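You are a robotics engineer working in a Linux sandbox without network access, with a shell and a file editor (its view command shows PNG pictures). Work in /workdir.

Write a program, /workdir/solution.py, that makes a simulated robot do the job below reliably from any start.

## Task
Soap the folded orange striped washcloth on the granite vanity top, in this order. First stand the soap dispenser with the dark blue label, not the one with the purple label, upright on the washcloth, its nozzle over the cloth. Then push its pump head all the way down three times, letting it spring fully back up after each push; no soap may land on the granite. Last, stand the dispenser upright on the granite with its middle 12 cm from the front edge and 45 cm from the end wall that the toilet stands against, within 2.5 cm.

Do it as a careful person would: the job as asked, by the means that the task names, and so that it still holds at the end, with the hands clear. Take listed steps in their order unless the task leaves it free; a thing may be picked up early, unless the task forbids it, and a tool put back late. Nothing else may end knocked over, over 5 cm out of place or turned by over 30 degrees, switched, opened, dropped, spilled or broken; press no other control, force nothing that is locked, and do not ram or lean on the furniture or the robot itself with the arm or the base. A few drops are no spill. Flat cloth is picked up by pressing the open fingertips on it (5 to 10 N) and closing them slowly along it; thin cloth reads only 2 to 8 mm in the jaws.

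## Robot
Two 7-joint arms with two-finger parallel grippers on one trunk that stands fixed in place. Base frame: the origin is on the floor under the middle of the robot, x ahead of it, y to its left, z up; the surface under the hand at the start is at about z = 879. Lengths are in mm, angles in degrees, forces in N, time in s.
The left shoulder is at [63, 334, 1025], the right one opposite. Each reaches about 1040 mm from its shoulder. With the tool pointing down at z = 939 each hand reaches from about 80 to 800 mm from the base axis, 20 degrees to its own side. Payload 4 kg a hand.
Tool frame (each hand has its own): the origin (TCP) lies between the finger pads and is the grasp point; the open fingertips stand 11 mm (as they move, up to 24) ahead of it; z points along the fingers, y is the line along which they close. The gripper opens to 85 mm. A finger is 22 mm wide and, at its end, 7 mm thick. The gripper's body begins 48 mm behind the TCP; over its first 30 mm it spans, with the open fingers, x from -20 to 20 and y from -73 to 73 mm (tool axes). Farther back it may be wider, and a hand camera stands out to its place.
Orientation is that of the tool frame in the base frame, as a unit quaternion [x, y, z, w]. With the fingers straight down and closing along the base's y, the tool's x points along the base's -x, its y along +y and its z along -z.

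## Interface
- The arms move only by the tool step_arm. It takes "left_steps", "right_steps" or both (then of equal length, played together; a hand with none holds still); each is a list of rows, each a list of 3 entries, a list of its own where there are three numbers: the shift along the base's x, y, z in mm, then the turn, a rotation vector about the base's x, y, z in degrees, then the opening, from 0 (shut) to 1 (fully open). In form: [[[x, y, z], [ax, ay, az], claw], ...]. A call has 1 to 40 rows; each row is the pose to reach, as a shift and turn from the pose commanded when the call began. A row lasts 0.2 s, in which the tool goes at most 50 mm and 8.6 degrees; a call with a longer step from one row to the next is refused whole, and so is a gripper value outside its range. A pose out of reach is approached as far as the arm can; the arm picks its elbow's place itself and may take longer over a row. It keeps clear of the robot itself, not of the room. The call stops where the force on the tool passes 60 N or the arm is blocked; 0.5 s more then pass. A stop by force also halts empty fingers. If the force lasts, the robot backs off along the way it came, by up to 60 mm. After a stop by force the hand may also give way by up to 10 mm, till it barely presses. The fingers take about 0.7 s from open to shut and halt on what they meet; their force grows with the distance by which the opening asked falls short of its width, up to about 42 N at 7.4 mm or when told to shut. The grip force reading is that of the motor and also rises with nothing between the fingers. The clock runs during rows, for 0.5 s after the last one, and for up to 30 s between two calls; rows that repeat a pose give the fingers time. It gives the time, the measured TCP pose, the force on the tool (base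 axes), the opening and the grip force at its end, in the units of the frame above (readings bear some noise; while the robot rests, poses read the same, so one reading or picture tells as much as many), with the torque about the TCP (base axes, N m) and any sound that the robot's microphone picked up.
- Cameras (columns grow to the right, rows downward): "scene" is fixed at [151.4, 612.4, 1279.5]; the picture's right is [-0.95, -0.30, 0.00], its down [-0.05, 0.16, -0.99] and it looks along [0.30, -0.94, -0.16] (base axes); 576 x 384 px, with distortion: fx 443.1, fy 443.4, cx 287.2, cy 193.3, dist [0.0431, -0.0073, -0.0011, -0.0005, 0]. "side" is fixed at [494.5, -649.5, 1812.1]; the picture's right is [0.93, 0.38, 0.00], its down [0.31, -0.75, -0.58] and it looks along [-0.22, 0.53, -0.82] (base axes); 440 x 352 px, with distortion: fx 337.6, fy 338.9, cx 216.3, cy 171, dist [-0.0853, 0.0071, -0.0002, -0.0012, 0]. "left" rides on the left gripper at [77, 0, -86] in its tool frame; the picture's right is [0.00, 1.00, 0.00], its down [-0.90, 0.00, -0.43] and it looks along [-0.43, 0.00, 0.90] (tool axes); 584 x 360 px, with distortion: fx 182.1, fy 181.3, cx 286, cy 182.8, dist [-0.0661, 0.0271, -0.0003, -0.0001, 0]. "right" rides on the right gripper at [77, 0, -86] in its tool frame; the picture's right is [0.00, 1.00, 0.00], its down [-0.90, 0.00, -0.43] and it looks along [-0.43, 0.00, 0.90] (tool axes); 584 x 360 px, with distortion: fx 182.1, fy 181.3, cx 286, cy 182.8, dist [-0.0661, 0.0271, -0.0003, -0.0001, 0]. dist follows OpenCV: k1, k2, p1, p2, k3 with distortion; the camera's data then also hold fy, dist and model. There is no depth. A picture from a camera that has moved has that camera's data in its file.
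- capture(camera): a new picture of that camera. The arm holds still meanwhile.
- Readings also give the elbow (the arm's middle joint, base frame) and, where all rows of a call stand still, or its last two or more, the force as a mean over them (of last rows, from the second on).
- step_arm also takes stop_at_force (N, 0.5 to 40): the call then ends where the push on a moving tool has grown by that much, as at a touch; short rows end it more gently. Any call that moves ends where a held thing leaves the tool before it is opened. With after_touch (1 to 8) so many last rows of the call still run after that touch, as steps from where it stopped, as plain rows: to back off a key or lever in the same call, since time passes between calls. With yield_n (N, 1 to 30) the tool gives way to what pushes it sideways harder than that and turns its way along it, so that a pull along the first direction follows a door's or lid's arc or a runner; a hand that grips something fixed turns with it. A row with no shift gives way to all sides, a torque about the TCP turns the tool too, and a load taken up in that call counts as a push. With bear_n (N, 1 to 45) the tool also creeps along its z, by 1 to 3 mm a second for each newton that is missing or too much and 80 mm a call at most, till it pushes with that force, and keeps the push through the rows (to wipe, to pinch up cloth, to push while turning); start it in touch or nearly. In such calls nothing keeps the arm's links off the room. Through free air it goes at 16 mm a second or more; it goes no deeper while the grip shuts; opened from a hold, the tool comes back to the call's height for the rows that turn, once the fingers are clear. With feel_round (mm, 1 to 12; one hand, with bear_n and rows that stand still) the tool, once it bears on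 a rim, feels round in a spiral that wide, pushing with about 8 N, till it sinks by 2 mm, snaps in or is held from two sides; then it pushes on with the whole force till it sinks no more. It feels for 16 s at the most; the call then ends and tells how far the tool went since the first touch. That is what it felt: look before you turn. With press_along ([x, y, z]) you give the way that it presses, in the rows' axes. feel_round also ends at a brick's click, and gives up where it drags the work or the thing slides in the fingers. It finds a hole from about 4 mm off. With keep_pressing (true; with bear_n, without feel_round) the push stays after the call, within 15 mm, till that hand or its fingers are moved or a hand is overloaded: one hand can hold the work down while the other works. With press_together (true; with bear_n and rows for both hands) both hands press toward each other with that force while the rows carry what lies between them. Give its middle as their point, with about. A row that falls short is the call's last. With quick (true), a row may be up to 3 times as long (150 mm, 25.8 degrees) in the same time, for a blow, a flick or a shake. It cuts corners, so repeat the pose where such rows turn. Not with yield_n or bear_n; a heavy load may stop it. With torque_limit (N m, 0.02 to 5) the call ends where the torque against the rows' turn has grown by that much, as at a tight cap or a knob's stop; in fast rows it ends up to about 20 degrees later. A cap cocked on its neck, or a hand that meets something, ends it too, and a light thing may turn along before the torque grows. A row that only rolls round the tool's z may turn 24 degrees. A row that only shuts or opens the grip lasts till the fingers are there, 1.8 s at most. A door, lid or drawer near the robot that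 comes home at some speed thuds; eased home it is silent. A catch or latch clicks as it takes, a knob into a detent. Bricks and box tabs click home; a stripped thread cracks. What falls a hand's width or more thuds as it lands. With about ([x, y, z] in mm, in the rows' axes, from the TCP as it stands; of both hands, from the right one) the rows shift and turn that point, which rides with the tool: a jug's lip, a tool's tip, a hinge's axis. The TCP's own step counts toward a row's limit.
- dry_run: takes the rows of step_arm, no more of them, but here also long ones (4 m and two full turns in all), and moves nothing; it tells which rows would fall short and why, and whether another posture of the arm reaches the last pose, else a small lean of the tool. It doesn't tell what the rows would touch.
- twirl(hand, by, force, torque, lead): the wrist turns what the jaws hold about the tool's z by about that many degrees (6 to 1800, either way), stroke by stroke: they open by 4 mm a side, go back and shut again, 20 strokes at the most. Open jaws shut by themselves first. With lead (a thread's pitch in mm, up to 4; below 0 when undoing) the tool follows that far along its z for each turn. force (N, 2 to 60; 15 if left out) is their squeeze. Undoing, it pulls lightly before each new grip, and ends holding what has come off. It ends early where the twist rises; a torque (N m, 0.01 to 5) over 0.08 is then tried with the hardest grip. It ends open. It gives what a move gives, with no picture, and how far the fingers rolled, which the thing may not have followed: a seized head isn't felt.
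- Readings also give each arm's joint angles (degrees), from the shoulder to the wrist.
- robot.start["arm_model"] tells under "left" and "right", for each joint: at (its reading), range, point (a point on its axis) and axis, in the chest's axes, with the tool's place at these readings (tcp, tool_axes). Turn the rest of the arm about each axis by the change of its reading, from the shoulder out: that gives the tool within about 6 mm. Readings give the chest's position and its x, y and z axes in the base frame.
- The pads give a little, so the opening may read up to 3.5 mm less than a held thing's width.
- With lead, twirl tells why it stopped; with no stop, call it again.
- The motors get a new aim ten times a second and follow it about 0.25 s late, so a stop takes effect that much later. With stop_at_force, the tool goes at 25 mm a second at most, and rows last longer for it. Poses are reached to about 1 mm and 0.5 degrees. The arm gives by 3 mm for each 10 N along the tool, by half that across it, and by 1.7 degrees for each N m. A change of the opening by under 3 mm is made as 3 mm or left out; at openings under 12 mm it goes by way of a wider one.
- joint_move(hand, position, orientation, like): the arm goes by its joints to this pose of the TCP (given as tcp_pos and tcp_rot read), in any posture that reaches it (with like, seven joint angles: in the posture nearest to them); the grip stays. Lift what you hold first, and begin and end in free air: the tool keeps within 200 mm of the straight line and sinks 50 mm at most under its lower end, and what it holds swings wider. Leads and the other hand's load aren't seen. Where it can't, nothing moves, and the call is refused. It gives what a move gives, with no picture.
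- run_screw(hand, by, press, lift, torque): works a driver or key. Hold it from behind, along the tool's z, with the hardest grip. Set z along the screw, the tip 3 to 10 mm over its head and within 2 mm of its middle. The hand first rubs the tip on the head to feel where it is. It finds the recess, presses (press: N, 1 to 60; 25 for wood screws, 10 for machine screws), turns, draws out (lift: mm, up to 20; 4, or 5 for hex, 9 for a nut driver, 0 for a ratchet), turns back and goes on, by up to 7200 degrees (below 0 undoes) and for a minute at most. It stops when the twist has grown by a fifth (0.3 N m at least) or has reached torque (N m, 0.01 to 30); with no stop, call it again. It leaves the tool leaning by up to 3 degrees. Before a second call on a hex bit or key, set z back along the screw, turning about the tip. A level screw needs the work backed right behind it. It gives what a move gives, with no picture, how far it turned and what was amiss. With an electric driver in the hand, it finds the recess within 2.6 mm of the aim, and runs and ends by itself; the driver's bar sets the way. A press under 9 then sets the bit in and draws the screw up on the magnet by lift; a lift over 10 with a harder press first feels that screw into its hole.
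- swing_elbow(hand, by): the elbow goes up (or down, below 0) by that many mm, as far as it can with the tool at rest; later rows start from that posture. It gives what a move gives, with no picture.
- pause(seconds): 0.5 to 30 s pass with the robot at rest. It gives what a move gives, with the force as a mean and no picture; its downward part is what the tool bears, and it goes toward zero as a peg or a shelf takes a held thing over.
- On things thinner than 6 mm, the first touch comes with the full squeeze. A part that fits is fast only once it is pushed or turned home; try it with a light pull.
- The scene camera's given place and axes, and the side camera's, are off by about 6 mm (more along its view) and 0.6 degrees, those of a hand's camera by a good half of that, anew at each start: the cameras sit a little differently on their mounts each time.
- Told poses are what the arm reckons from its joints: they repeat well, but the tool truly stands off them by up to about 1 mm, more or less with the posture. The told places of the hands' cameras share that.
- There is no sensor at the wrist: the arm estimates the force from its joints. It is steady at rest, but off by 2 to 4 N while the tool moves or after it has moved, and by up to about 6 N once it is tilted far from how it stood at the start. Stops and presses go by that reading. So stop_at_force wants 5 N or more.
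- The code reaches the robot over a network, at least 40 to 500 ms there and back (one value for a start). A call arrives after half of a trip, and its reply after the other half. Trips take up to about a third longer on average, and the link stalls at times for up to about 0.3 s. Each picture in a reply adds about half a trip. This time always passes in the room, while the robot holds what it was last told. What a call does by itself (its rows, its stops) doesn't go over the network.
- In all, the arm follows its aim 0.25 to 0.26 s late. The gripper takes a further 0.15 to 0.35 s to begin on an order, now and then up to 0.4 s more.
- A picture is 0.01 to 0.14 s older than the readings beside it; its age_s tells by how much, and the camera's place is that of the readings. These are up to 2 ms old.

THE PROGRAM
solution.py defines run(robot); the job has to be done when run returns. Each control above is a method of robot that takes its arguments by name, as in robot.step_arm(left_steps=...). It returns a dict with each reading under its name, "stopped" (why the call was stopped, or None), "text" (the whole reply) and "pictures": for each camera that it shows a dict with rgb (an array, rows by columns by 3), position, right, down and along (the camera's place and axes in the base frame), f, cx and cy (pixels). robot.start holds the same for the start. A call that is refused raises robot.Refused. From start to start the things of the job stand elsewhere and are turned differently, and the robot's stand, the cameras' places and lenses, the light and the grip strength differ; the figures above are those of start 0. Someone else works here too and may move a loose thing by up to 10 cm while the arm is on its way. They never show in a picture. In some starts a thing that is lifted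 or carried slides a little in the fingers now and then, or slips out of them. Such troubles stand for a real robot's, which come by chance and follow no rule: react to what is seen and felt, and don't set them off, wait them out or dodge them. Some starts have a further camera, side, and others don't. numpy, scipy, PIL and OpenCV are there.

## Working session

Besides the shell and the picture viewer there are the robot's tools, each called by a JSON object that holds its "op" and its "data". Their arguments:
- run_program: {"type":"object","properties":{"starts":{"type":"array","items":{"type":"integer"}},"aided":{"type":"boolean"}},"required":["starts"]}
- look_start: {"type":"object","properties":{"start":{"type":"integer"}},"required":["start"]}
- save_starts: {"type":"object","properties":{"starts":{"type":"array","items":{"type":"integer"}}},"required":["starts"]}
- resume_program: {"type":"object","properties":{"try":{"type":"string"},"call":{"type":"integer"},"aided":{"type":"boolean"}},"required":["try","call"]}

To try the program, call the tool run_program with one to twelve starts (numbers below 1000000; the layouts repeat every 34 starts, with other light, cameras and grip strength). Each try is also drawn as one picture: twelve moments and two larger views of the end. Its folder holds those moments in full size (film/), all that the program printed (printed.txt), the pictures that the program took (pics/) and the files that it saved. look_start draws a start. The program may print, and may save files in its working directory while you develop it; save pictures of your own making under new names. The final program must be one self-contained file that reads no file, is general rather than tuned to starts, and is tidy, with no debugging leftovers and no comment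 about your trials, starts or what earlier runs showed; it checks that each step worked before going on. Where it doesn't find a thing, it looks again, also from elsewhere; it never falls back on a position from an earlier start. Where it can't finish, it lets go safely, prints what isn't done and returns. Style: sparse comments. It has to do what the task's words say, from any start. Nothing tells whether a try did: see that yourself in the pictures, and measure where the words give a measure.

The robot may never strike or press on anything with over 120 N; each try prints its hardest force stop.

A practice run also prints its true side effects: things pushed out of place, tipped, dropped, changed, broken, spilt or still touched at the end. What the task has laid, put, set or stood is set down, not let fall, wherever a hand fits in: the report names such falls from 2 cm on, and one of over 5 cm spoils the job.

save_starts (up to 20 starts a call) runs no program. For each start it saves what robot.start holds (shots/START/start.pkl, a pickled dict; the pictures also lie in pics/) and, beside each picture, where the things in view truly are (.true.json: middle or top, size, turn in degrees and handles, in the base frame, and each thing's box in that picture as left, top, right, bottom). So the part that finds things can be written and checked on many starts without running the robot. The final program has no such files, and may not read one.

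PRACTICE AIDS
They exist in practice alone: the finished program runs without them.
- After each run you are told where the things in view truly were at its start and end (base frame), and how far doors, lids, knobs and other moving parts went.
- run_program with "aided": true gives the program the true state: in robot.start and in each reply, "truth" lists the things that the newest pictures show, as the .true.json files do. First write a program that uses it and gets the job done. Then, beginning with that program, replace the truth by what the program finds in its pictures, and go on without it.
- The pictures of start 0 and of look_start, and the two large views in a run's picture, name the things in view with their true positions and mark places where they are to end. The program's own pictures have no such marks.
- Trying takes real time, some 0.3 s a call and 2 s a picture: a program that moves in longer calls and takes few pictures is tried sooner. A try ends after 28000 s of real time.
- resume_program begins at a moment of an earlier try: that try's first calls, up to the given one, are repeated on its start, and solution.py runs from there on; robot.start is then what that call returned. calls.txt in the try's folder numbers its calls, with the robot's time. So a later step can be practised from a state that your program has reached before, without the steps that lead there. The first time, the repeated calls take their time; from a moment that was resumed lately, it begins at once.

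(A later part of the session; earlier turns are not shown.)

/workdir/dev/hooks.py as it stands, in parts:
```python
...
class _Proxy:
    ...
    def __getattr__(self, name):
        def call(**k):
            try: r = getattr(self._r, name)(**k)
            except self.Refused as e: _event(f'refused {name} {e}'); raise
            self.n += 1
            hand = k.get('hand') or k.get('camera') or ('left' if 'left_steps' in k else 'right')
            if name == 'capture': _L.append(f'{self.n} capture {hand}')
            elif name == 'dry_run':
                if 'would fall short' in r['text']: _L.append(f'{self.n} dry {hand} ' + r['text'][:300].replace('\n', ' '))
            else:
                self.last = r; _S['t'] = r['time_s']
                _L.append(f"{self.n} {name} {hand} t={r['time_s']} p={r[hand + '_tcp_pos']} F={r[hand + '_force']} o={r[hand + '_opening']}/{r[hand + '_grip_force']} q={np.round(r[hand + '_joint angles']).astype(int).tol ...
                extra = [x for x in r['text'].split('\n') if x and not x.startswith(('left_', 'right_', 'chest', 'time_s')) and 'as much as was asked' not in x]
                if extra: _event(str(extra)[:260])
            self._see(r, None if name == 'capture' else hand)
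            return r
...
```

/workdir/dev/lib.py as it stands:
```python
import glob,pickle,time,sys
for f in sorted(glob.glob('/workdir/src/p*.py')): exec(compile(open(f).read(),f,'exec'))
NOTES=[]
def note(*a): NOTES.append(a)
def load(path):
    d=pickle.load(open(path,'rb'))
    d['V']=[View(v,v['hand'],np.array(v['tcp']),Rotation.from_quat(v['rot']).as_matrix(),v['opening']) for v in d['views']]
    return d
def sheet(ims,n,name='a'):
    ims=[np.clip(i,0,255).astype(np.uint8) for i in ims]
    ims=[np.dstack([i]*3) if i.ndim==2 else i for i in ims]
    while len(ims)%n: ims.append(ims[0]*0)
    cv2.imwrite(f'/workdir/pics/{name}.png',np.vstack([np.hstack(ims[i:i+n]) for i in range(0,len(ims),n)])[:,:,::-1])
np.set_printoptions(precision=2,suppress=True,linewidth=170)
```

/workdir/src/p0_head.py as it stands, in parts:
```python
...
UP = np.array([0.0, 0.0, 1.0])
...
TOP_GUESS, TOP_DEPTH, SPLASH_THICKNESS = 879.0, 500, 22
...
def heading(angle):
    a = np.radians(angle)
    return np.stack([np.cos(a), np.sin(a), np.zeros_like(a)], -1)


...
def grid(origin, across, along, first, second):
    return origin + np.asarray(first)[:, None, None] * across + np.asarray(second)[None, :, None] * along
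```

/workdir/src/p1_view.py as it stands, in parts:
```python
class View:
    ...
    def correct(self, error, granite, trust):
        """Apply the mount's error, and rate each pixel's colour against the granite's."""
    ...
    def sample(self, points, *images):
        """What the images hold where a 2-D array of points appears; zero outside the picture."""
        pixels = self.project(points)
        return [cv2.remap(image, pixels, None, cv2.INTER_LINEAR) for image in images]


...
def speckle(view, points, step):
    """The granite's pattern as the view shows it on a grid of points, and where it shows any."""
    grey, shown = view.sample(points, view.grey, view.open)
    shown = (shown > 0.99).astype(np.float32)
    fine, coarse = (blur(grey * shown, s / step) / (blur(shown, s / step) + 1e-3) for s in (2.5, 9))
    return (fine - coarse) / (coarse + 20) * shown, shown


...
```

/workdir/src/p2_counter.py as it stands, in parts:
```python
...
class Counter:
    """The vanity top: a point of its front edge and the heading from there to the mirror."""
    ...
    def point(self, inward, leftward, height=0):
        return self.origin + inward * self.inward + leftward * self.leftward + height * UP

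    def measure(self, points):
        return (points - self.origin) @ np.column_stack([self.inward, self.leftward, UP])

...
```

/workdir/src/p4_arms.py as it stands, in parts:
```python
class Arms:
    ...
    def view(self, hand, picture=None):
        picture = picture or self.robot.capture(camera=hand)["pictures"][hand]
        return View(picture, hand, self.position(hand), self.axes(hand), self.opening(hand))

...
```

{"op": "run_program", "data": {"starts": [43,71], "aided": true}}

```text
start 43: the program ran to its end; ended at 90 s after 104 calls; force stops 0; side effects: none; picture: runs/012_start43/film.png
truly, at the start (base frame, mm): blue soap bottle middle [652.0, 165.0, 961.0], turned -145.0 degrees; orange washcloth middle [335.0, -73.0, 890.0], its own corners [[425.0, 29.0, 882.0], [409.0, 32.0, 887.0], [409.0, 35.0, 893.0], [426.0, 13.0, 897.0]], 27% lying open; blue soap pump middle [648.0, 171.0, 1072.0], slid to -0.0 (shut 0.0, open 13.0); vanity top top [390.0, -330.0, 879.0], turned 180.0 degrees; lilac soap pump middle [684.0, 79.0, 1044.0], slid to -0.0 (shut 0.0, open 13.0); tall plastic cup middle [615.0, -26.0, 963.0], turned -125.0 degrees
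truly, at the end (base frame, mm): blue soap bottle middle [652.0, 165.0, 961.0], turned -145.0 degrees; orange washcloth middle [335.0, -73.0, 890.0], its own corners [[425.0, 29.0, 882.0], [409.0, 32.0, 887.0], [409.0, 35.0, 893.0], [426.0, 13.0, 897.0]], 27% lying open; blue soap pump middle [648.0, 171.0, 1072.0], slid to -0.0 (shut 0.0, open 13.0); vanity top top [390.0, -330.0, 879.0], turned 180.0 degrees; lilac soap pump middle [684.0, 79.0, 1044.0], slid to -0.0 (shut 0.0, open 13.0); tall plastic cup middle [615.0, -26.0, 963.0], turned -125.0 degrees; lilac soap bottle middle [690.0, 74.0, 947.0], turned -130.0 degrees; cold faucet handle middle [677.0, 262.0, 944.0], turned to 0.0 degrees (shut 0.0, open 75.0); sink drain lift rod middle [709.0, 326.0, 951.0], slid to -0.0 (shut 0.0, open 24.0); hot faucet handle middle [678.0, 390.0, 944.0], turned to 0.0 degrees (shut 0.0, open 75.0); bathroom spray trigger middle [544.0, 618.0, 1087.0], turned to -0.0 degrees (shut 0.0, open 22.0)
truly, parts that move: blue soap pump slides from 0 (shut) to 13 (open) mm: -0 at the start, -0 to -0 on the way, -0 at the end; lilac soap pump slides from 0 (shut) to 13 (open) mm: -0 at the start, -0 to -0 on the way, -0 at the end; cold faucet handle turns from 0 (shut) to 75 (open) degrees: 0 at the start, 0 to 0 on the way, 0 at the end; bathroom spray trigger turns from 0 (shut) to 22 (open) degrees: -0 at the start, -0 to -0 on the way, -0 at the end; hot faucet handle turns from 0 (shut) to 75 (open) degrees: 0 at the start, 0 to 0 on the way, 0 at the end; sink drain lift rod slides from 0 (shut) to 24 (open) mm: -0 at the start, -0 to -0 on the way, -0 at the end; wipes tub lid turns from 0 (shut) to 120 (open) degrees: -0 at the start, -0 to -0 on the way, -0 at the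 end; glass spray trigger turns from 0 (shut) to 22 (open) degrees: -0 at the start, -0 to -0 on the way, -0 at the end
Stopped: the dispenser could not be stood in its place. Not done: stand the dispenser on the cloth; push the pump three times; stand it at its place.
plans ['r70/35/64', 'r60/35/44', 'r60/35/44', 'r60/35/44', 'r60/35/44', 'r60/35/44'] None cpu 10 trust [np.float64(1.0), np.float64(1.0)] goal [4, 1, 0] end [302.0, 465.0] maxerr [2.4, 1.7, 3.0, 3.4]
t=9 ["left joints allow a turn about the tool's z of: [170.0, -190.0]"]
t=18 ["right joints allow a turn about the tool's z of: [190.0, -170.0]"]
t=22 ["right joints allow a turn about the tool's z of: [150.0, -220.0]"]
t=25 ["right joints allow a turn about the tool's z of: [210.0, -230.0]"]
t=28 ["left joints allow a turn about the tool's z of: [90.0, -260.0]"]
t=32 ["right joints allow a turn about the tool's z of: [230.0, -110.0]"]
t=38 ["left joints allow a turn about the tool's z of: [200.0, -270.0]"]
t=40 ["right joints allow a turn about the tool's z of: [220.0, -140.0]"]
t=41 ["right joints allow a turn about the tool's z of: [230.0, -140.0]"]
t=43 ["right joints allow a turn about the tool's z of: [230.0, -150.0]"]
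t=45 ["right joints allow a turn about the tool's z of: [230.0, -140.0]"]
t=47 ["left joints allow a turn about the tool's z of: [200.0, -270.0]"]
t=48 ["right joints allow a turn about the tool's z of: [230.0, -140.0]"]
t=49 ["right joints allow a turn about the tool's z of: [220.0, -160.0]"]

start 71: the program ran to its end; ended at 35 s after 21 calls; force stops 0; side effects: none; picture: runs/012_start71/film.png
truly, at the start (base frame, mm): blue soap bottle middle [770.0, 251.0, 961.0], turned -100.0 degrees; orange washcloth middle [783.0, 44.0, 890.0], its own corners [[775.0, 179.0, 882.0], [762.0, 171.0, 887.0], [759.0, 173.0, 893.0], [787.0, 169.0, 897.0]], 27% lying open; blue soap pump middle [762.0, 252.0, 1072.0], slid to -0.0 (shut 0.0, open 13.0); vanity top top [1004.0, -99.0, 879.0], turned -135.0 degrees
truly, at the end (base frame, mm): blue soap bottle middle [770.0, 251.0, 961.0], turned -100.0 degrees; orange washcloth middle [783.0, 44.0, 890.0], its own corners [[775.0, 179.0, 882.0], [762.0, 171.0, 887.0], [759.0, 173.0, 893.0], [787.0, 169.0, 897.0]], 27% lying open; blue soap pump middle [762.0, 252.0, 1072.0], slid to -0.0 (shut 0.0, open 13.0); vanity top top [1004.0, -99.0, 879.0], turned -135.0 degrees; bathroom spray trigger middle [442.0, 680.0, 1087.0], turned to -0.0 degrees (shut 0.0, open 22.0); wipes tub lid middle [304.0, 695.0, 1094.0], turned to -0.0 degrees (shut 0.0, open 120.0); hot faucet handle middle [698.0, 613.0, 944.0], turned to 0.0 degrees (shut 0.0, open 75.0); glass spray trigger middle [493.0, 796.0, 1115.0], turned to -0.0 degrees (shut 0.0, open 22.0); bathroom spray middle [433.0, 716.0, 1009.0], turned 15.0 degrees; cold faucet handle middle [789.0, 523.0, 944.0], turned to 0.0 degrees (shut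 0.0, open 75.0); sink drain lift rod middle [766.0, 590.0, 951.0], slid to -0.0 (shut 0.0, open 24.0); wipes tub middle [305.0, 697.0, 984.0], turned -35.0 degrees
truly, parts that move: blue soap pump slides from 0 (shut) to 13 (open) mm: -0 at the start, -0 to -0 on the way, -0 at the end; bathroom spray trigger turns from 0 (shut) to 22 (open) degrees: -0 at the start, -0 to -0 on the way, -0 at the end; wipes tub lid turns from 0 (shut) to 120 (open) degrees: -0 at the start, -0 to -0 on the way, -0 at the end; hot faucet handle turns from 0 (shut) to 75 (open) degrees: 0 at the start, 0 to 0 on the way, 0 at the end; glass spray trigger turns from 0 (shut) to 22 (open) degrees: -0 at the start, -0 to -0 on the way, -0 at the end; cold faucet handle turns from 0 (shut) to 75 (open) degrees: 0 at the start, 0 to 0 on the way, 0 at the end; sink drain lift rod slides from 0 (shut) to 24 (open) mm: -0 at the start, -0 to -0 on the way, -0 at the end
Stopped: the front edge or the end wall was not found. Not done: stand the dispenser on the cloth; push the pump three times; stand it at its place.
plans None None cpu 4 trust [np.float64(1.0), np.float64(0.98)]
t=10 ["left joints allow a turn about the tool's z of: [170.0, -190.0]"]
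t=19 ["right joints allow a turn about the tool's z of: [190.0, -180.0]"]
t=24 ["right joints allow a turn about the tool's z of: [130.0, -220.0]"]
t=26 ["right joints allow a turn about the tool's z of: [120.0, -230.0]"]
t=28 ["right joints allow a turn about the tool's z of: [130.0, -230.0]"]
t=31 ["left joints allow a turn about the tool's z of: [100.0, -240.0]"]
t=35 ["right joints allow a turn about the tool's z of: [220.0, -170.0]"]
```

```bash
cd /workdir; sed -i "s/and 'as much as was asked' not in x\]/and 'as much as was asked' not in x and 'joints allow' not in x]/" dev/hooks.py; grep -v '^!!' runs/012_start43/log.txt | sed -n '1,85p' | cut -c1-210; echo; grep -v '^!!' runs/012_start71/log.txt | cut -c1-210
```

```text
1 joint_move left t=7.9 p=[452.2, 285.3, 1248.8] F=[0.1, 0.8, 1.1] o=85.2/0.1 q=[-13, -9, -14, 84, -6, 74, 7] 
2 step_arm left t=9.3 p=[452.1, 285.2, 1248.8] F=[0.1, 0.7, 1.1] o=50.4/0.1 q=[-13, -9, -14, 84, -6, 74, 7] 
3 joint_move right t=17.2 p=[452.8, -284.2, 1249.2] F=[-1.0, 1.0, -0.4] o=85.2/0.1 q=[-13, -9, -14, 84, -6, 74, 7] 
4 step_arm right t=18.4 p=[452.7, -284.2, 1249.2] F=[-1.1, 1.1, -0.4] o=50.4/0.1 q=[-13, -9, -14, 84, -6, 74, 7] 
5 capture left
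6 capture right
> map_top [] 
   top 876.94 {'left': ([3.62, 4.24, -0.65, 0.01, -0.02, 0.17], [152, 156, 155], np.float64(1.0)), 'right': ([4.18, 2.52, 1.15, -0.22, -0.12, 0.05], [179, 174, 167], np.float64(1.0))} Counter(origin=array([235.
   cloth 1.08
   soap 0.37
> look_for_wall [] 
8 step_arm right t=22.0 p=[294.8, -71.1, 1236.9] F=[-0.1, -0.4, -0.3] o=50.4/0.0 q=[-9, -19, -46, 87, -4, 78, -20] 
9 capture right
   wall 0.50 0.23 -724.48
11 step_arm right t=24.8 p=[365.2, -298.8, 1236.1] F=[-1.1, -0.1, -0.5] o=50.4/0.1 q=[-23, -20, -28, 91, 5, 80, -29] 
12 capture right
   wall 1.46 0.29 -724.48
> watch ['left', [648.0, 153.0, 877.0]] 
14 step_arm left t=27.7 p=[435.9, 365.2, 1237.4] F=[1.6, 1.7, 2.2] o=50.4/0.0 q=[5, -6, 41, 92, -41, 85, 82] 
> watch ['right', [648.0, 153.0, 877.0]] 
16 step_arm right t=31.6 p=[497.5, -107.4, 1237.6] F=[-1.4, 0.5, -0.9] o=50.4/0.1 q=[5, 2, -1, 85, -38, 68, 61] 
17 capture left
18 capture right
> map_top [] 
   top 879.07 {'left': ([3.85, 4.83, -3.06, -0.01, -0.02, 0.15], [148, 152, 150], np.float64(1.0)), 'right': ([4.01, 2.46, -1.73, -0.18, -0.14, 0.04], [173, 169, 163], np.float64(1.0))} Counter(origin=array([23
   wall 2.57 0.41 -726.56
> locate [[648.0, 153.0, 877.0]] 
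19 capture left
20 capture right
   cloth 1.02
   soap 0.36
   head 1.85 652.69 163.95 1078.75
   nozzle 128.00 1.95 0.20
   ERR head 0.69 -1.05 1.75 nozzle 3.00 cloth 2.57 2.21
   head 6.20 691.05 73.02 1049.07
   nozzle 142.00 6.69 0.39
> choose_grasp [[338.0, -71.0, 895.0]] 
> watch ['left', [653.0, 164.0, 881.0], [338.0, -71.0, 895.0]] 
22 step_arm left t=37.8 p=[344.7, 306.9, 1238.2] F=[2.2, 3.0, 1.4] o=50.4/0.0 q=[8, -14, 37, 97, -36, 93, 86] 
   grasp right 70.18 35 63.79
> pick ['right', 70.0, 35] 
24 step_arm right t=40.3 p=[633.9, 111.4, 1158.6] F=[-0.3, 0.7, -1.2] o=50.4/0.1 q=[27, 41, -4, 37, -20, 76, 41] 
25 step_arm right t=41.3 p=[633.5, 111.3, 1116.4] F=[-0.1, 0.2, 0.0] o=50.1/0.0 q=[26, 40, -5, 46, -20, 68, 45] 
> locate [[653.0, 164.0, 881.0]] 
26 capture left
27 capture right
   cloth 1.03
   soap 0.35
   head 1.52 653.84 164.49 1077.22
   nozzle 126.00 1.93 0.18
   ERR head 1.84 -0.51 0.22 nozzle 1.00 cloth 2.57 2.21
28 step_arm right t=43.1 p=[642.9, 136.1, 1077.1] F=[-0.2, -0.7, -1.4] o=50.1/0.1 q=[28, 44, -5, 47, -20, 63, 44] 
29 capture left
30 capture right
   head 0.20 651.59 165.49 1077.22
> let_go ['right'] 
31 step_arm right t=45.3 p=[625.6, 86.6, 1152.3] F=[1.1, 0.2, -0.5] o=50.4/0.1 q=[24, 37, -6, 45, -20, 72, 44] 
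> locate [[654.0, 164.0, 879.0]] 
32 capture left
33 capture right
   cloth 1.03
   soap 0.37
   head 1.42 653.68 165.00 1076.99
   nozzle 128.00 1.93 0.16
   ERR head 1.68 -0.00 -0.01 nozzle 3.00 cloth 2.57 2.21
> choose_grasp [[338.0, -71.0, 895.0]] 
> watch ['left', [654.0, 165.0, 879.0], [338.0, -71.0, 895.0]] 
35 step_arm left t=47.0 p=[345.7, 306.8, 1239.6] F=[0.3, 0.7, 2.4] o=50.4/0.1 q=[8, -15, 37, 97, -36, 92, 86] 
   grasp right 60.20 35 43.79
> pick ['right', 60.0, 35] 
37 step_arm right t=47.9 p=[626.1, 86.7, 1158.5] F=[0.7, 0.0, -0.8] o=50.4/0.1 q=[24, 37, -6, 43, -20, 74, 44] 
38 step_arm right t=48.9 p=[626.0, 116.6, 1160.4] F=[-0.5, -0.6, -0.4] o=50.4/0.1 q=[31, 36, -1, 45, -16, 68, 30] 
39 step_arm right t=49.9 p=[625.8, 116.2, 1113.9] F=[-1.2, 0.1, -1.0] o=50.4/0.1 q=[30, 36, -2, 54, -16, 60, 33] 
> locate [[654.0, 165.0, 879.0]] 
40 capture left
41 capture right
   cloth 1.04
   soap 0.35
   head 1.82 653.83 163.87 1077.36
   nozzle 126.00 1.86 0.15
   ERR head 1.83 -1.13 0.36 nozzle 1.00 cloth 2.57 2.21
42 step_arm right t=51.8 p=[638.4, 137.9, 1077.0] F=[-0.9, 1.4, -0.6] o=50.1/0.0 q=[31, 40, -3, 54, -17, 56, 33] 
43 capture left
44 capture right
   head 0.28 653.33 164.37 1077.36

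1 joint_move left t=8.1 p=[453.2, 284.0, 1249.0] F=[-0.4, -0.9, 0.9] o=85.2/0.1 q=[-10, -9, -12, 84, -5, 74, 6] 
2 step_arm left t=9.5 p=[453.2, 283.9, 1249.0] F=[-0.4, -0.9, 1.0] o=50.3/0.1 q=[-10, -9, -12, 84, -5, 74, 6] 
3 joint_move right t=17.2 p=[453.5, -284.3, 1249.1] F=[-0.6, -2.6, -1.0] o=85.2/0.0 q=[-6, -8, -9, 84, -4, 74, 5] 
4 step_arm right t=18.8 p=[453.6, -284.2, 1249.0] F=[-0.6, -2.6, -1.1] o=50.3/0.0 q=[-6, -8, -9, 84, -4, 74, 5] 
5 capture left
6 capture right
> map_top [] 
   top 876.73 {'left': ([-2.09, 1.63, 0.52, 0.07, 0.19, -0.1], [178, 183, 192], np.float64(1.0)), 'right': ([1.28, 2.19, -0.64, 0.11, 0.09, 0.18], [186, 181, 179], np.float64(0.92))} Counter(origin=array([346.1
   cloth 1.03
   soap 0.45
> look_for_wall [] 
8 step_arm right t=23.6 p=[754.8, 15.5, 1236.1] F=[-1.2, -5.2, -0.3] o=50.3/0.1 q=[34, 43, -15, 29, 45, 72, -44] 
9 capture right
   wall 0.05 0.03 -702.51
11 step_arm right t=25.5 p=[792.6, -18.5, 1237.4] F=[-0.6, -1.1, 2.1] o=50.3/0.0 q=[35, 42, -7, 37, 53, 63, -59] 
12 capture right
   wall 0.11 0.10 -918.51
14 step_arm right t=28.2 p=[850.1, -165.9, 1235.8] F=[0.9, -3.6, 2.0] o=50.3/0.1 q=[20, 40, -9, 42, 51, 55, -53] 
15 capture right
   wall 0.61 0.20 -1178.51
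> watch ['left', [762.0, 241.0, 877.0]] 
17 step_arm left t=30.9 p=[502.6, 390.8, 1236.8] F=[1.0, -0.5, 0.7] o=50.3/0.0 q=[-18, -2, 16, 90, -41, 73, 70] 
> watch ['right', [762.0, 241.0, 877.0]] 
19 step_arm right t=34.6 p=[612.9, -18.4, 1236.7] F=[0.1, -2.3, -1.3] o=50.3/0.1 q=[-16, 32, -65, 61, 12, 61, 24] 
20 capture left
21 capture right
> map_top [] 
   top 880.31 {'left': ([-2.46, 2.24, -3.87, 0.08, 0.16, -0.04], [173, 178, 186], np.float64(1.0)), 'right': ([1.65, 2.63, -5.24, 0.12, 0.09, 0.24], [180, 177, 176], np.float64(0.98))} Counter(origin=array([342
   wall 0.57 0.34 -1178.95
> withdraw [] 
```

```bash
cd /workdir; cat >> dev/lib.py <<'E'
def loadrun(path):
    d=load(path+'/views.pkl')
    for v in d['V']: v.correct(*d['cameras'][v.hand])
    if d['counter']: d['C']=Counter(*d['counter'])
    return d
def truehead(raw): 
    return np.array(raw['truth']['blue soap pump']['handles'][0])-[0,0,3]
E
cat > dev/t8.py <<'E'
exec(open('/workdir/dev/lib.py').read())
d=loadrun('runs/012_start43'); ims=[]
for i in (10,11,12,13,18,19):
    v=d['V'][i]; H=truehead(d['views'][i])
    P=grid(H,heading(0),heading(90),np.arange(-60,60,.5),np.arange(-60,60,.5))
    im=v.sample(P,v.rgb)[0]; cv2.circle(im,(120,120),28,(255,0,0),1); ims.append(im)
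d=loadrun('runs/012_start71'); V=d['V']; c=d['C']
start=-520
places, scores = start - np.arange(0, 1100, 4), []
for place in places:
    face = grid(c.point(20, place), UP, c.inward, np.arange(10, 90, 3), np.arange(0, TOP_DEPTH - 40, 3))
    patterns = [np.tanh(speckle(view, face, 3)[0] / 0.04) for view in V if c.measure(view.position)[1] > place + 150]
    scores.append((np.sum(patterns, 0) ** 2 - np.sum(np.square(patterns), 0)).mean() if patterns else 0)
g=np.full((240,1440,3),255,np.uint8)
cv2.polylines(g,[np.int32(np.column_stack([np.arange(len(scores))*5,200-np.array(scores)*150]))],False,(0,0,0))
top=np.hstack(ims)
pics=np.hstack([cv2.resize(v.rgb,(480,296)) for v in V[4:7]])
sheet([np.vstack([top,g,pics])],1)
E
python3 dev/t8.py
```

```text
(no output)
```

View /workdir/pics/a.png

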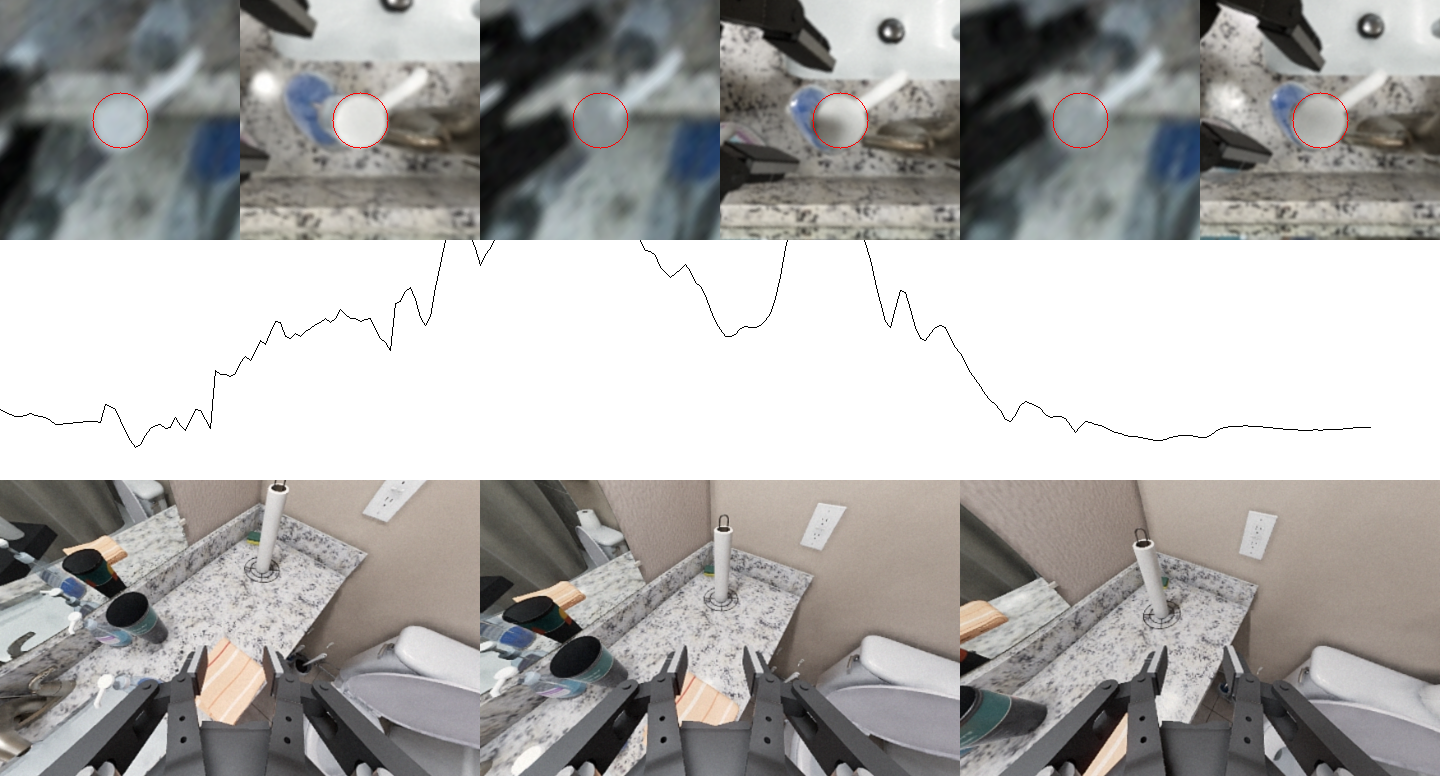

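```bash
cd /workdir && cat build.sh && cat src/p0_head.py src/p1_view.py src/p2_counter.py
```

```text
#!/bin/sh
# dev: with hooks; final: without
cd /workdir
if [ "$1" = final ]; then cat src/p*.py | grep -v '^ *note(' > solution.py; else cat src/p*.py dev/hooks.py > solution.py; fi
python3 -m py_compile solution.py && wc -l solution.py
"""Soap the washcloth: stand the blue dispenser on it, pump three times, stand it at its place.

Lengths are in mm, angles in degrees, forces in N. A heading is an angle about the base's z.
"""
import itertools
from dataclasses import dataclass

import cv2
import numpy as np
from scipy import ndimage, optimize, spatial
from scipy.spatial.transform import Rotation

UP = np.array([0.0, 0.0, 1.0])
HANDS = ("left", "right")

# What the task asks.
PUSHES = 3
GOAL_FROM_EDGE, GOAL_FROM_WALL = 120, 450

# Sizes of the things; the dispenser's heights count from its foot.
TOP_GUESS, TOP_DEPTH, SPLASH_THICKNESS = 879.0, 500, 22
CLOTH_SIDE, CLOTH_HEIGHT = 185, 18
SOAP_HEIGHT, LABEL_HEIGHT, COLLAR_HEIGHT, HEAD_HEIGHT, OTHER_HEAD_HEIGHT = 22, 85, 155, 198, 170
BODY_LONG, BODY_SHORT, HEAD_RADIUS, NOZZLE_REACH, PUMP_STROKE = 40, 25, 14, 48, 13

# How the hands work; heights count from the top.
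LOOK_HEIGHT, TRAVEL_HEIGHT, CARRY_HEIGHT = 360, 280, 44
GRASP_OPENING, STANDOFF, PUSH_FORCE = 50, 90, 46


class Trouble(Exception):
    """A step could not be done or did not check out."""


def heading(angle):
    a = np.radians(angle)
    return np.stack([np.cos(a), np.sin(a), np.zeros_like(a)], -1)


def bearing(vector):
    return np.degrees(np.arctan2(vector[1], vector[0]))


def level_distance(first, second):
    return np.linalg.norm((first - second)[..., :2], axis=-1)


def wrap(angle):
    return (angle + 180) % 360 - 180


def tool_axes(azimuth, tilt):
    """Fingers leaning by tilt towards azimuth, closing level, the camera on the upper side."""
    along = heading(azimuth) * np.sin(np.radians(tilt)) - UP * np.cos(np.radians(tilt))
    closing = heading(azimuth - 90)
    return np.column_stack([np.cross(closing, along), closing, along])


def gripper_boxes(opening):
    """The gripper as boxes (low corner, high corner) in its tool frame."""
    gap = opening / 2
    ahead = 13 * (1 - (opening / 85) ** 2)
    boxes = [((-38, -45, -310), (38, 45, -90)), ((-20, -45, -90), (20, 45, -48))]
    finger = [((-11, gap, ahead - 27), (11, gap + 9, ahead + 11)),
              ((-18, gap, -60), (18, gap + 31, ahead - 25)),
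              ((-18, 30, -95), (18, 63 + gap / 4, -50))]
    for low, high in finger:
        boxes += [(low, high), ((low[0], -high[1], low[2]), (high[0], -low[1], high[2]))]
    return np.array(boxes, float)


def grid(origin, across, along, first, second):
    return origin + np.asarray(first)[:, None, None] * across + np.asarray(second)[None, :, None] * along


class View:
    """One picture of a hand camera, with the camera's place and what the gripper hides."""

    def __init__(self, picture, hand, tcp, axes, opening):
        self.hand = hand
        self.rgb = np.asarray(picture["rgb"], np.float32)
        self.grey = self.rgb.mean(2)
        self.focal = np.array([picture["f"], picture.get("fy", picture["f"])])
        self.centre = np.array([picture["cx"], picture["cy"]])
        self.dist = np.array(picture.get("dist", np.zeros(5)), float)
        self.told = np.array(picture["position"], float), np.array([picture[k] for k in ("right", "down", "along")])
        self.position, self.axes = self.told
        hidden = np.zeros(self.grey.shape, np.uint8)
        for box in gripper_boxes(opening)[1:]:
            corners = np.array(list(itertools.product(*box.T))) @ axes.T + tcp
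            local = (corners - self.position) @ self.axes.T
            pixels = local[:, :2] / np.maximum(local[:, 2:], 5) * self.focal + self.centre
            cv2.fillConvexPoly(hidden, cv2.convexHull(pixels.astype(np.int32)), 1)
        self.open = 1 - cv2.dilate(hidden, np.ones((19, 19), np.uint8)).astype(np.float32)

    def correct(self, error, granite, trust):
        """Apply the mount's error, and rate each pixel's colour against the granite's."""
        self.position, self.axes = self.mounted(error)
        self.trust = trust
        red, green, blue = np.moveaxis(self.rgb / granite.astype(np.float32), 2, 0)
        total = red + green + blue + 0.15
        self.lit = self.open * (self.rgb.min(2) < 246)
        self.pale = np.minimum(np.minimum(red, green), blue)
        self.dark = np.clip((0.6 - self.pale) / 0.15, 0, 1)
        self.blue = np.clip(((blue - np.maximum(red, green)) / total - 0.04) / 0.08, 0, 1) * self.lit
        warm = (red - blue - abs(2 * green - red - blue) / 2) / total
        self.orange = np.clip((warm - 0.02) / 0.025, 0, 1) * (red > 0.7) * self.lit

    def mounted(self, error):
        """The camera's place and axes, given its mount's error (shift, then turn, in its own axes)."""
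        position, axes = self.told
        return position + error[:3] @ axes, Rotation.from_rotvec(error[3:], degrees=True).as_matrix() @ axes

    def project(self, points):
        local = (np.asarray(points, float) - self.position) @ self.axes.T
        depth = np.maximum(local[..., 2], 1e-3)
        x, y = np.clip(local[..., 0] / depth, -3, 3), np.clip(local[..., 1] / depth, -3, 3)
        k1, k2, p1, p2, k3 = self.dist
        r2 = x * x + y * y
        radial = np.where(r2 < 4.5, 1 + r2 * (k1 + r2 * (k2 + r2 * k3)), 3)
        bent = np.stack([x * radial + 2 * p1 * x * y + p2 * (r2 + 2 * x * x),
                         y * radial + 2 * p2 * x * y + p1 * (r2 + 2 * y * y)], -1)
        return (bent * self.focal + self.centre).astype(np.float32)

    def sample(self, points, *images):
        """What the images hold where a 2-D array of points appears; zero outside the picture."""
        pixels = self.project(points)
        return [cv2.remap(image, pixels, None, cv2.INTER_LINEAR) for image in images]


def blur(image, sigma):
    return cv2.GaussianBlur(image, (0, 0), sigma)


def speckle(view, points, step):
    """The granite's pattern as the view shows it on a grid of points, and where it shows any."""
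    grey, shown = view.sample(points, view.grey, view.open)
    shown = (shown > 0.99).astype(np.float32)
    fine, coarse = (blur(grey * shown, s / step) / (blur(shown, s / step) + 1e-3) for s in (2.5, 9))
    return (fine - coarse) / (coarse + 20) * shown, shown


def agreement(first, second, sigma):
    """Local correlation of two patterns; blank areas count as none."""
    return blur(first * second, sigma) / np.sqrt((blur(first ** 2, sigma) + 5e-5) * (blur(second ** 2, sigma) + 5e-5))


def match_patches(first, second, size=32, reach=9):
    """Rows, columns and shifts of the patches of one pattern that are found again in the other."""
    (a, a_shown), (b, b_shown) = first, second
    whole = cv2.erode(a_shown * b_shown, np.ones((size + 8, size + 8), np.uint8))
    half, found = size // 2, []
    margin = half + reach
    for i, j in itertools.product(range(margin, a.shape[0] - margin, 24), range(margin, a.shape[1] - margin, 24)):
        patch = a[i - half:i + half, j - half:j + half]
        if not whole[i, j] or np.median(abs(patch)) < 0.002:
            continue
        score = cv2.matchTemplate(b[i - margin:i + margin, j - margin:j + margin], patch, cv2.TM_CCOEFF_NORMED)
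        k, m = np.unravel_index(score.argmax(), score.shape)
        if score[k, m] < 0.65 or not (0 < k < 2 * reach and 0 < m < 2 * reach):
            continue
        lines = np.array([score[k - 1:k + 2, m], score[k, m - 1:m + 2]])
        bend = 2 * lines[:, 1] - lines[:, 0] - lines[:, 2]
        if bend.min() > 0.02:
            found.append([i, j, *(np.array([k, m]) - reach + (lines[:, 2] - lines[:, 0]) / (2 * bend))])
    return np.reshape(found, (-1, 4))


def work_plane(height, step):
    return grid(UP * height, heading(0), heading(90), np.arange(100, 1400, step), np.arange(-900, 800, step))


def calibrate(views, top):
    """The mount errors of both cameras and the top's height that make the views agree on the granite."""
    step = 2.5
    plane = work_plane(top, step)
    origin = plane[0, 0]
    patterns = [speckle(view, plane, step) for view in views]
    pairs = []
    for i, j in itertools.combinations(range(len(views)), 2):
        found = match_patches(patterns[i], patterns[j])
        rays = []
        for view, cells in ((views[i], found[:, :2]), (views[j], found[:, :2] + found[:, 2:])):
            rays.append((origin + np.pad(cells * step, ((0, 0), (0, 1))) - view.position) @ view.axes.T)
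        pairs.append((i, j, *rays))
    if sum(len(pair[2]) for pair in pairs) < 20:
        return None

    def misfit(x):
        poses = [view.mounted(x[:6] if view.hand == "left" else x[6:12]) for view in views]

        def land(k, rays):
            position, axes = poses[k]
            world = rays @ axes
            return position[:2] + world[:, :2] * (x[12] - position[2]) / world[:, 2:]

        gaps = np.concatenate([land(i, a) - land(j, b) for i, j, a, b in pairs])
        gaps /= (1 + (gaps ** 2).sum(1, keepdims=True) / 2) ** 0.45
        return np.concatenate([gaps.ravel() * 10 / np.sqrt(len(gaps)), x[:12] / np.tile([3, 3, 3, 0.4, 0.4, 0.4], 2), [(x[12] - top) / 5]])

    x = optimize.least_squares(misfit, np.append(np.zeros(12), top)).x
    return {"left": x[:6], "right": x[6:12]}, x[12]


def granite_seen(views, points, step):
    """For each view, how well its pattern at these points is borne out by a view from another place."""
    patterns = [speckle(view, points, step)[0] for view in views]
    seen = np.zeros((len(views), *points.shape[:2]), np.float32)
    for i, j in itertools.combinations(range(len(views)), 2):
        if np.linalg.norm(views[i].position - views[j].position) > 100:
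            seen[[i, j]] = np.maximum(seen[[i, j]], agreement(patterns[i], patterns[j], 8 / step))
    return seen


def exposures(views, top):
    """For each hand's camera: the granite's mean colour, and the share of it that is not burnt out."""
    plane = work_plane(top, 4)
    pixels = {hand: [np.full((20, 3), 190.0)] for hand in HANDS}
    for view, seen in zip(views, granite_seen(views, plane, 4)):
        rgb, = view.sample(plane, view.rgb)
        pixels[view.hand].append(rgb[ndimage.minimum_filter(seen, 7) > 0.5])
    pixels = {hand: np.concatenate(found) for hand, found in pixels.items()}
    return {hand: (rgb[rgb.max(1) < 250].mean(0), (rgb.min(1) < 246).mean()) for hand, rgb in pixels.items()}


@dataclass
class Counter:
    """The vanity top: a point of its front edge and the heading from there to the mirror."""
    origin: np.ndarray
    angle: float

    @property
    def inward(self):
        return heading(self.angle)

    @property
    def leftward(self):
        return heading(self.angle + 90)

    def point(self, inward, leftward, height=0):
        return self.origin + inward * self.inward + leftward * self.leftward + height * UP

    def measure(self, points):
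        return (points - self.origin) @ np.column_stack([self.inward, self.leftward, UP])

    def plane(self, height, step):
        return grid(self.point(0, 0, height), self.inward, self.leftward,
                    np.arange(0, TOP_DEPTH, step), np.arange(-1000, 1000, step))


def guess_front(views, top):
    """The longest straight step from dark to light that has granite behind it."""
    step = 4
    plane = work_plane(top, step)
    slope, count = 0, 0
    for view in views:
        grey, shown = view.sample(plane, view.grey, view.open)
        shown = ndimage.minimum_filter(shown, 9) > 0.99
        slope = slope + np.clip(np.gradient(blur(np.log(grey + 20), 1.5)), -0.08, 0.08) * shown
        count = count + shown
    slope = np.moveaxis(slope / np.maximum(count, 2), 0, -1)
    granite = blur((granite_seen(views, plane, step).max(0) > 0.7).astype(np.float32), 3)
    cells = np.argwhere(np.linalg.norm(slope, axis=2) > 0.02)
    slope, points = slope[tuple(cells.T)], plane[tuple(cells.T)]
    best = (0, 0, 0)
    for angle in np.arange(-75, 75.5, 0.5):
        normal = heading(angle)
        behind = ndimage.map_coordinates(granite, (cells + normal[:2] * 45 / step).T, order=0)
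        votes = np.bincount(((points @ normal + 1000) / step).astype(int), slope @ normal[:2] * behind)
        votes = ndimage.uniform_filter1d(votes, 3)
        best = max(best, (votes.max(), angle, (votes.argmax() + 0.5) * step - 1000))
    return Counter(heading(best[1]) * best[2] + UP * top, best[1]) if best[0] > 2 else None


def refine_front(views, counter):
    """Fit the front edge in the views from above it; from farther out the slab's face shows too."""
    across, along = np.arange(-35.0, 36), np.arange(-1200.0, 1200, 4)
    strip = grid(counter.origin, counter.inward, counter.leftward, across, along)
    found = []
    for view in views:
        grey, shown = view.sample(strip, view.grey, view.open)
        rise = ndimage.gaussian_filter1d(np.log(grey + 20).reshape(len(across), -1, 10).mean(2), 2, axis=0, order=1)
        inward, leftward, height = counter.measure(view.position)
        for k in np.flatnonzero((shown.reshape(len(across), -1, 10).min((0, 2)) > 0.99) & (rise.max(0) > 0.02)):
            place = along[10 * k + 5]
            doubt = 1 + np.hypot(place - leftward, height) / 300 + max(0, -inward) / 25
            found.append([place, across[rise[:, k].argmax()], doubt])
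    if len(found) < 10:
        return None
    place, offset, doubt = np.transpose(found)
    line = optimize.least_squares(lambda x: (x[0] + x[1] * place / 1000 - offset) / doubt,
                                  [np.median(offset), 0], loss="cauchy").x
    return Counter(counter.point(line[0], 0), counter.angle - np.degrees(line[1] / 1000))


def find_end_wall(views, counter, start):
    """The end wall's place along the edge, to the right of start, from the granite splash that lines it.

    The splash's face lies in the upright plane in which its pattern agrees between the views.
    """
    places, scores = start - np.arange(0, 1100, 4), []
    for place in places:
        face = grid(counter.point(20, place), UP, counter.inward, np.arange(10, 90, 3), np.arange(0, TOP_DEPTH - 40, 3))
        patterns = [np.tanh(speckle(view, face, 3)[0] / 0.04) for view in views
                    if counter.measure(view.position)[1] > place + 150]
        scores.append((np.sum(patterns, 0) ** 2 - np.sum(np.square(patterns), 0)).mean() if patterns else 0)
    peaks = np.array(scores) - ndimage.median_filter(scores, 21, mode="nearest")
    best = peaks.argmax()
    rival = peaks[abs(places - places[best]) > 40].max()
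    note("wall", peaks[best], rival, places[best])
    return places[best] - SPLASH_THICKNESS if peaks[best] > max(0.05, 2 * rival) else None
```

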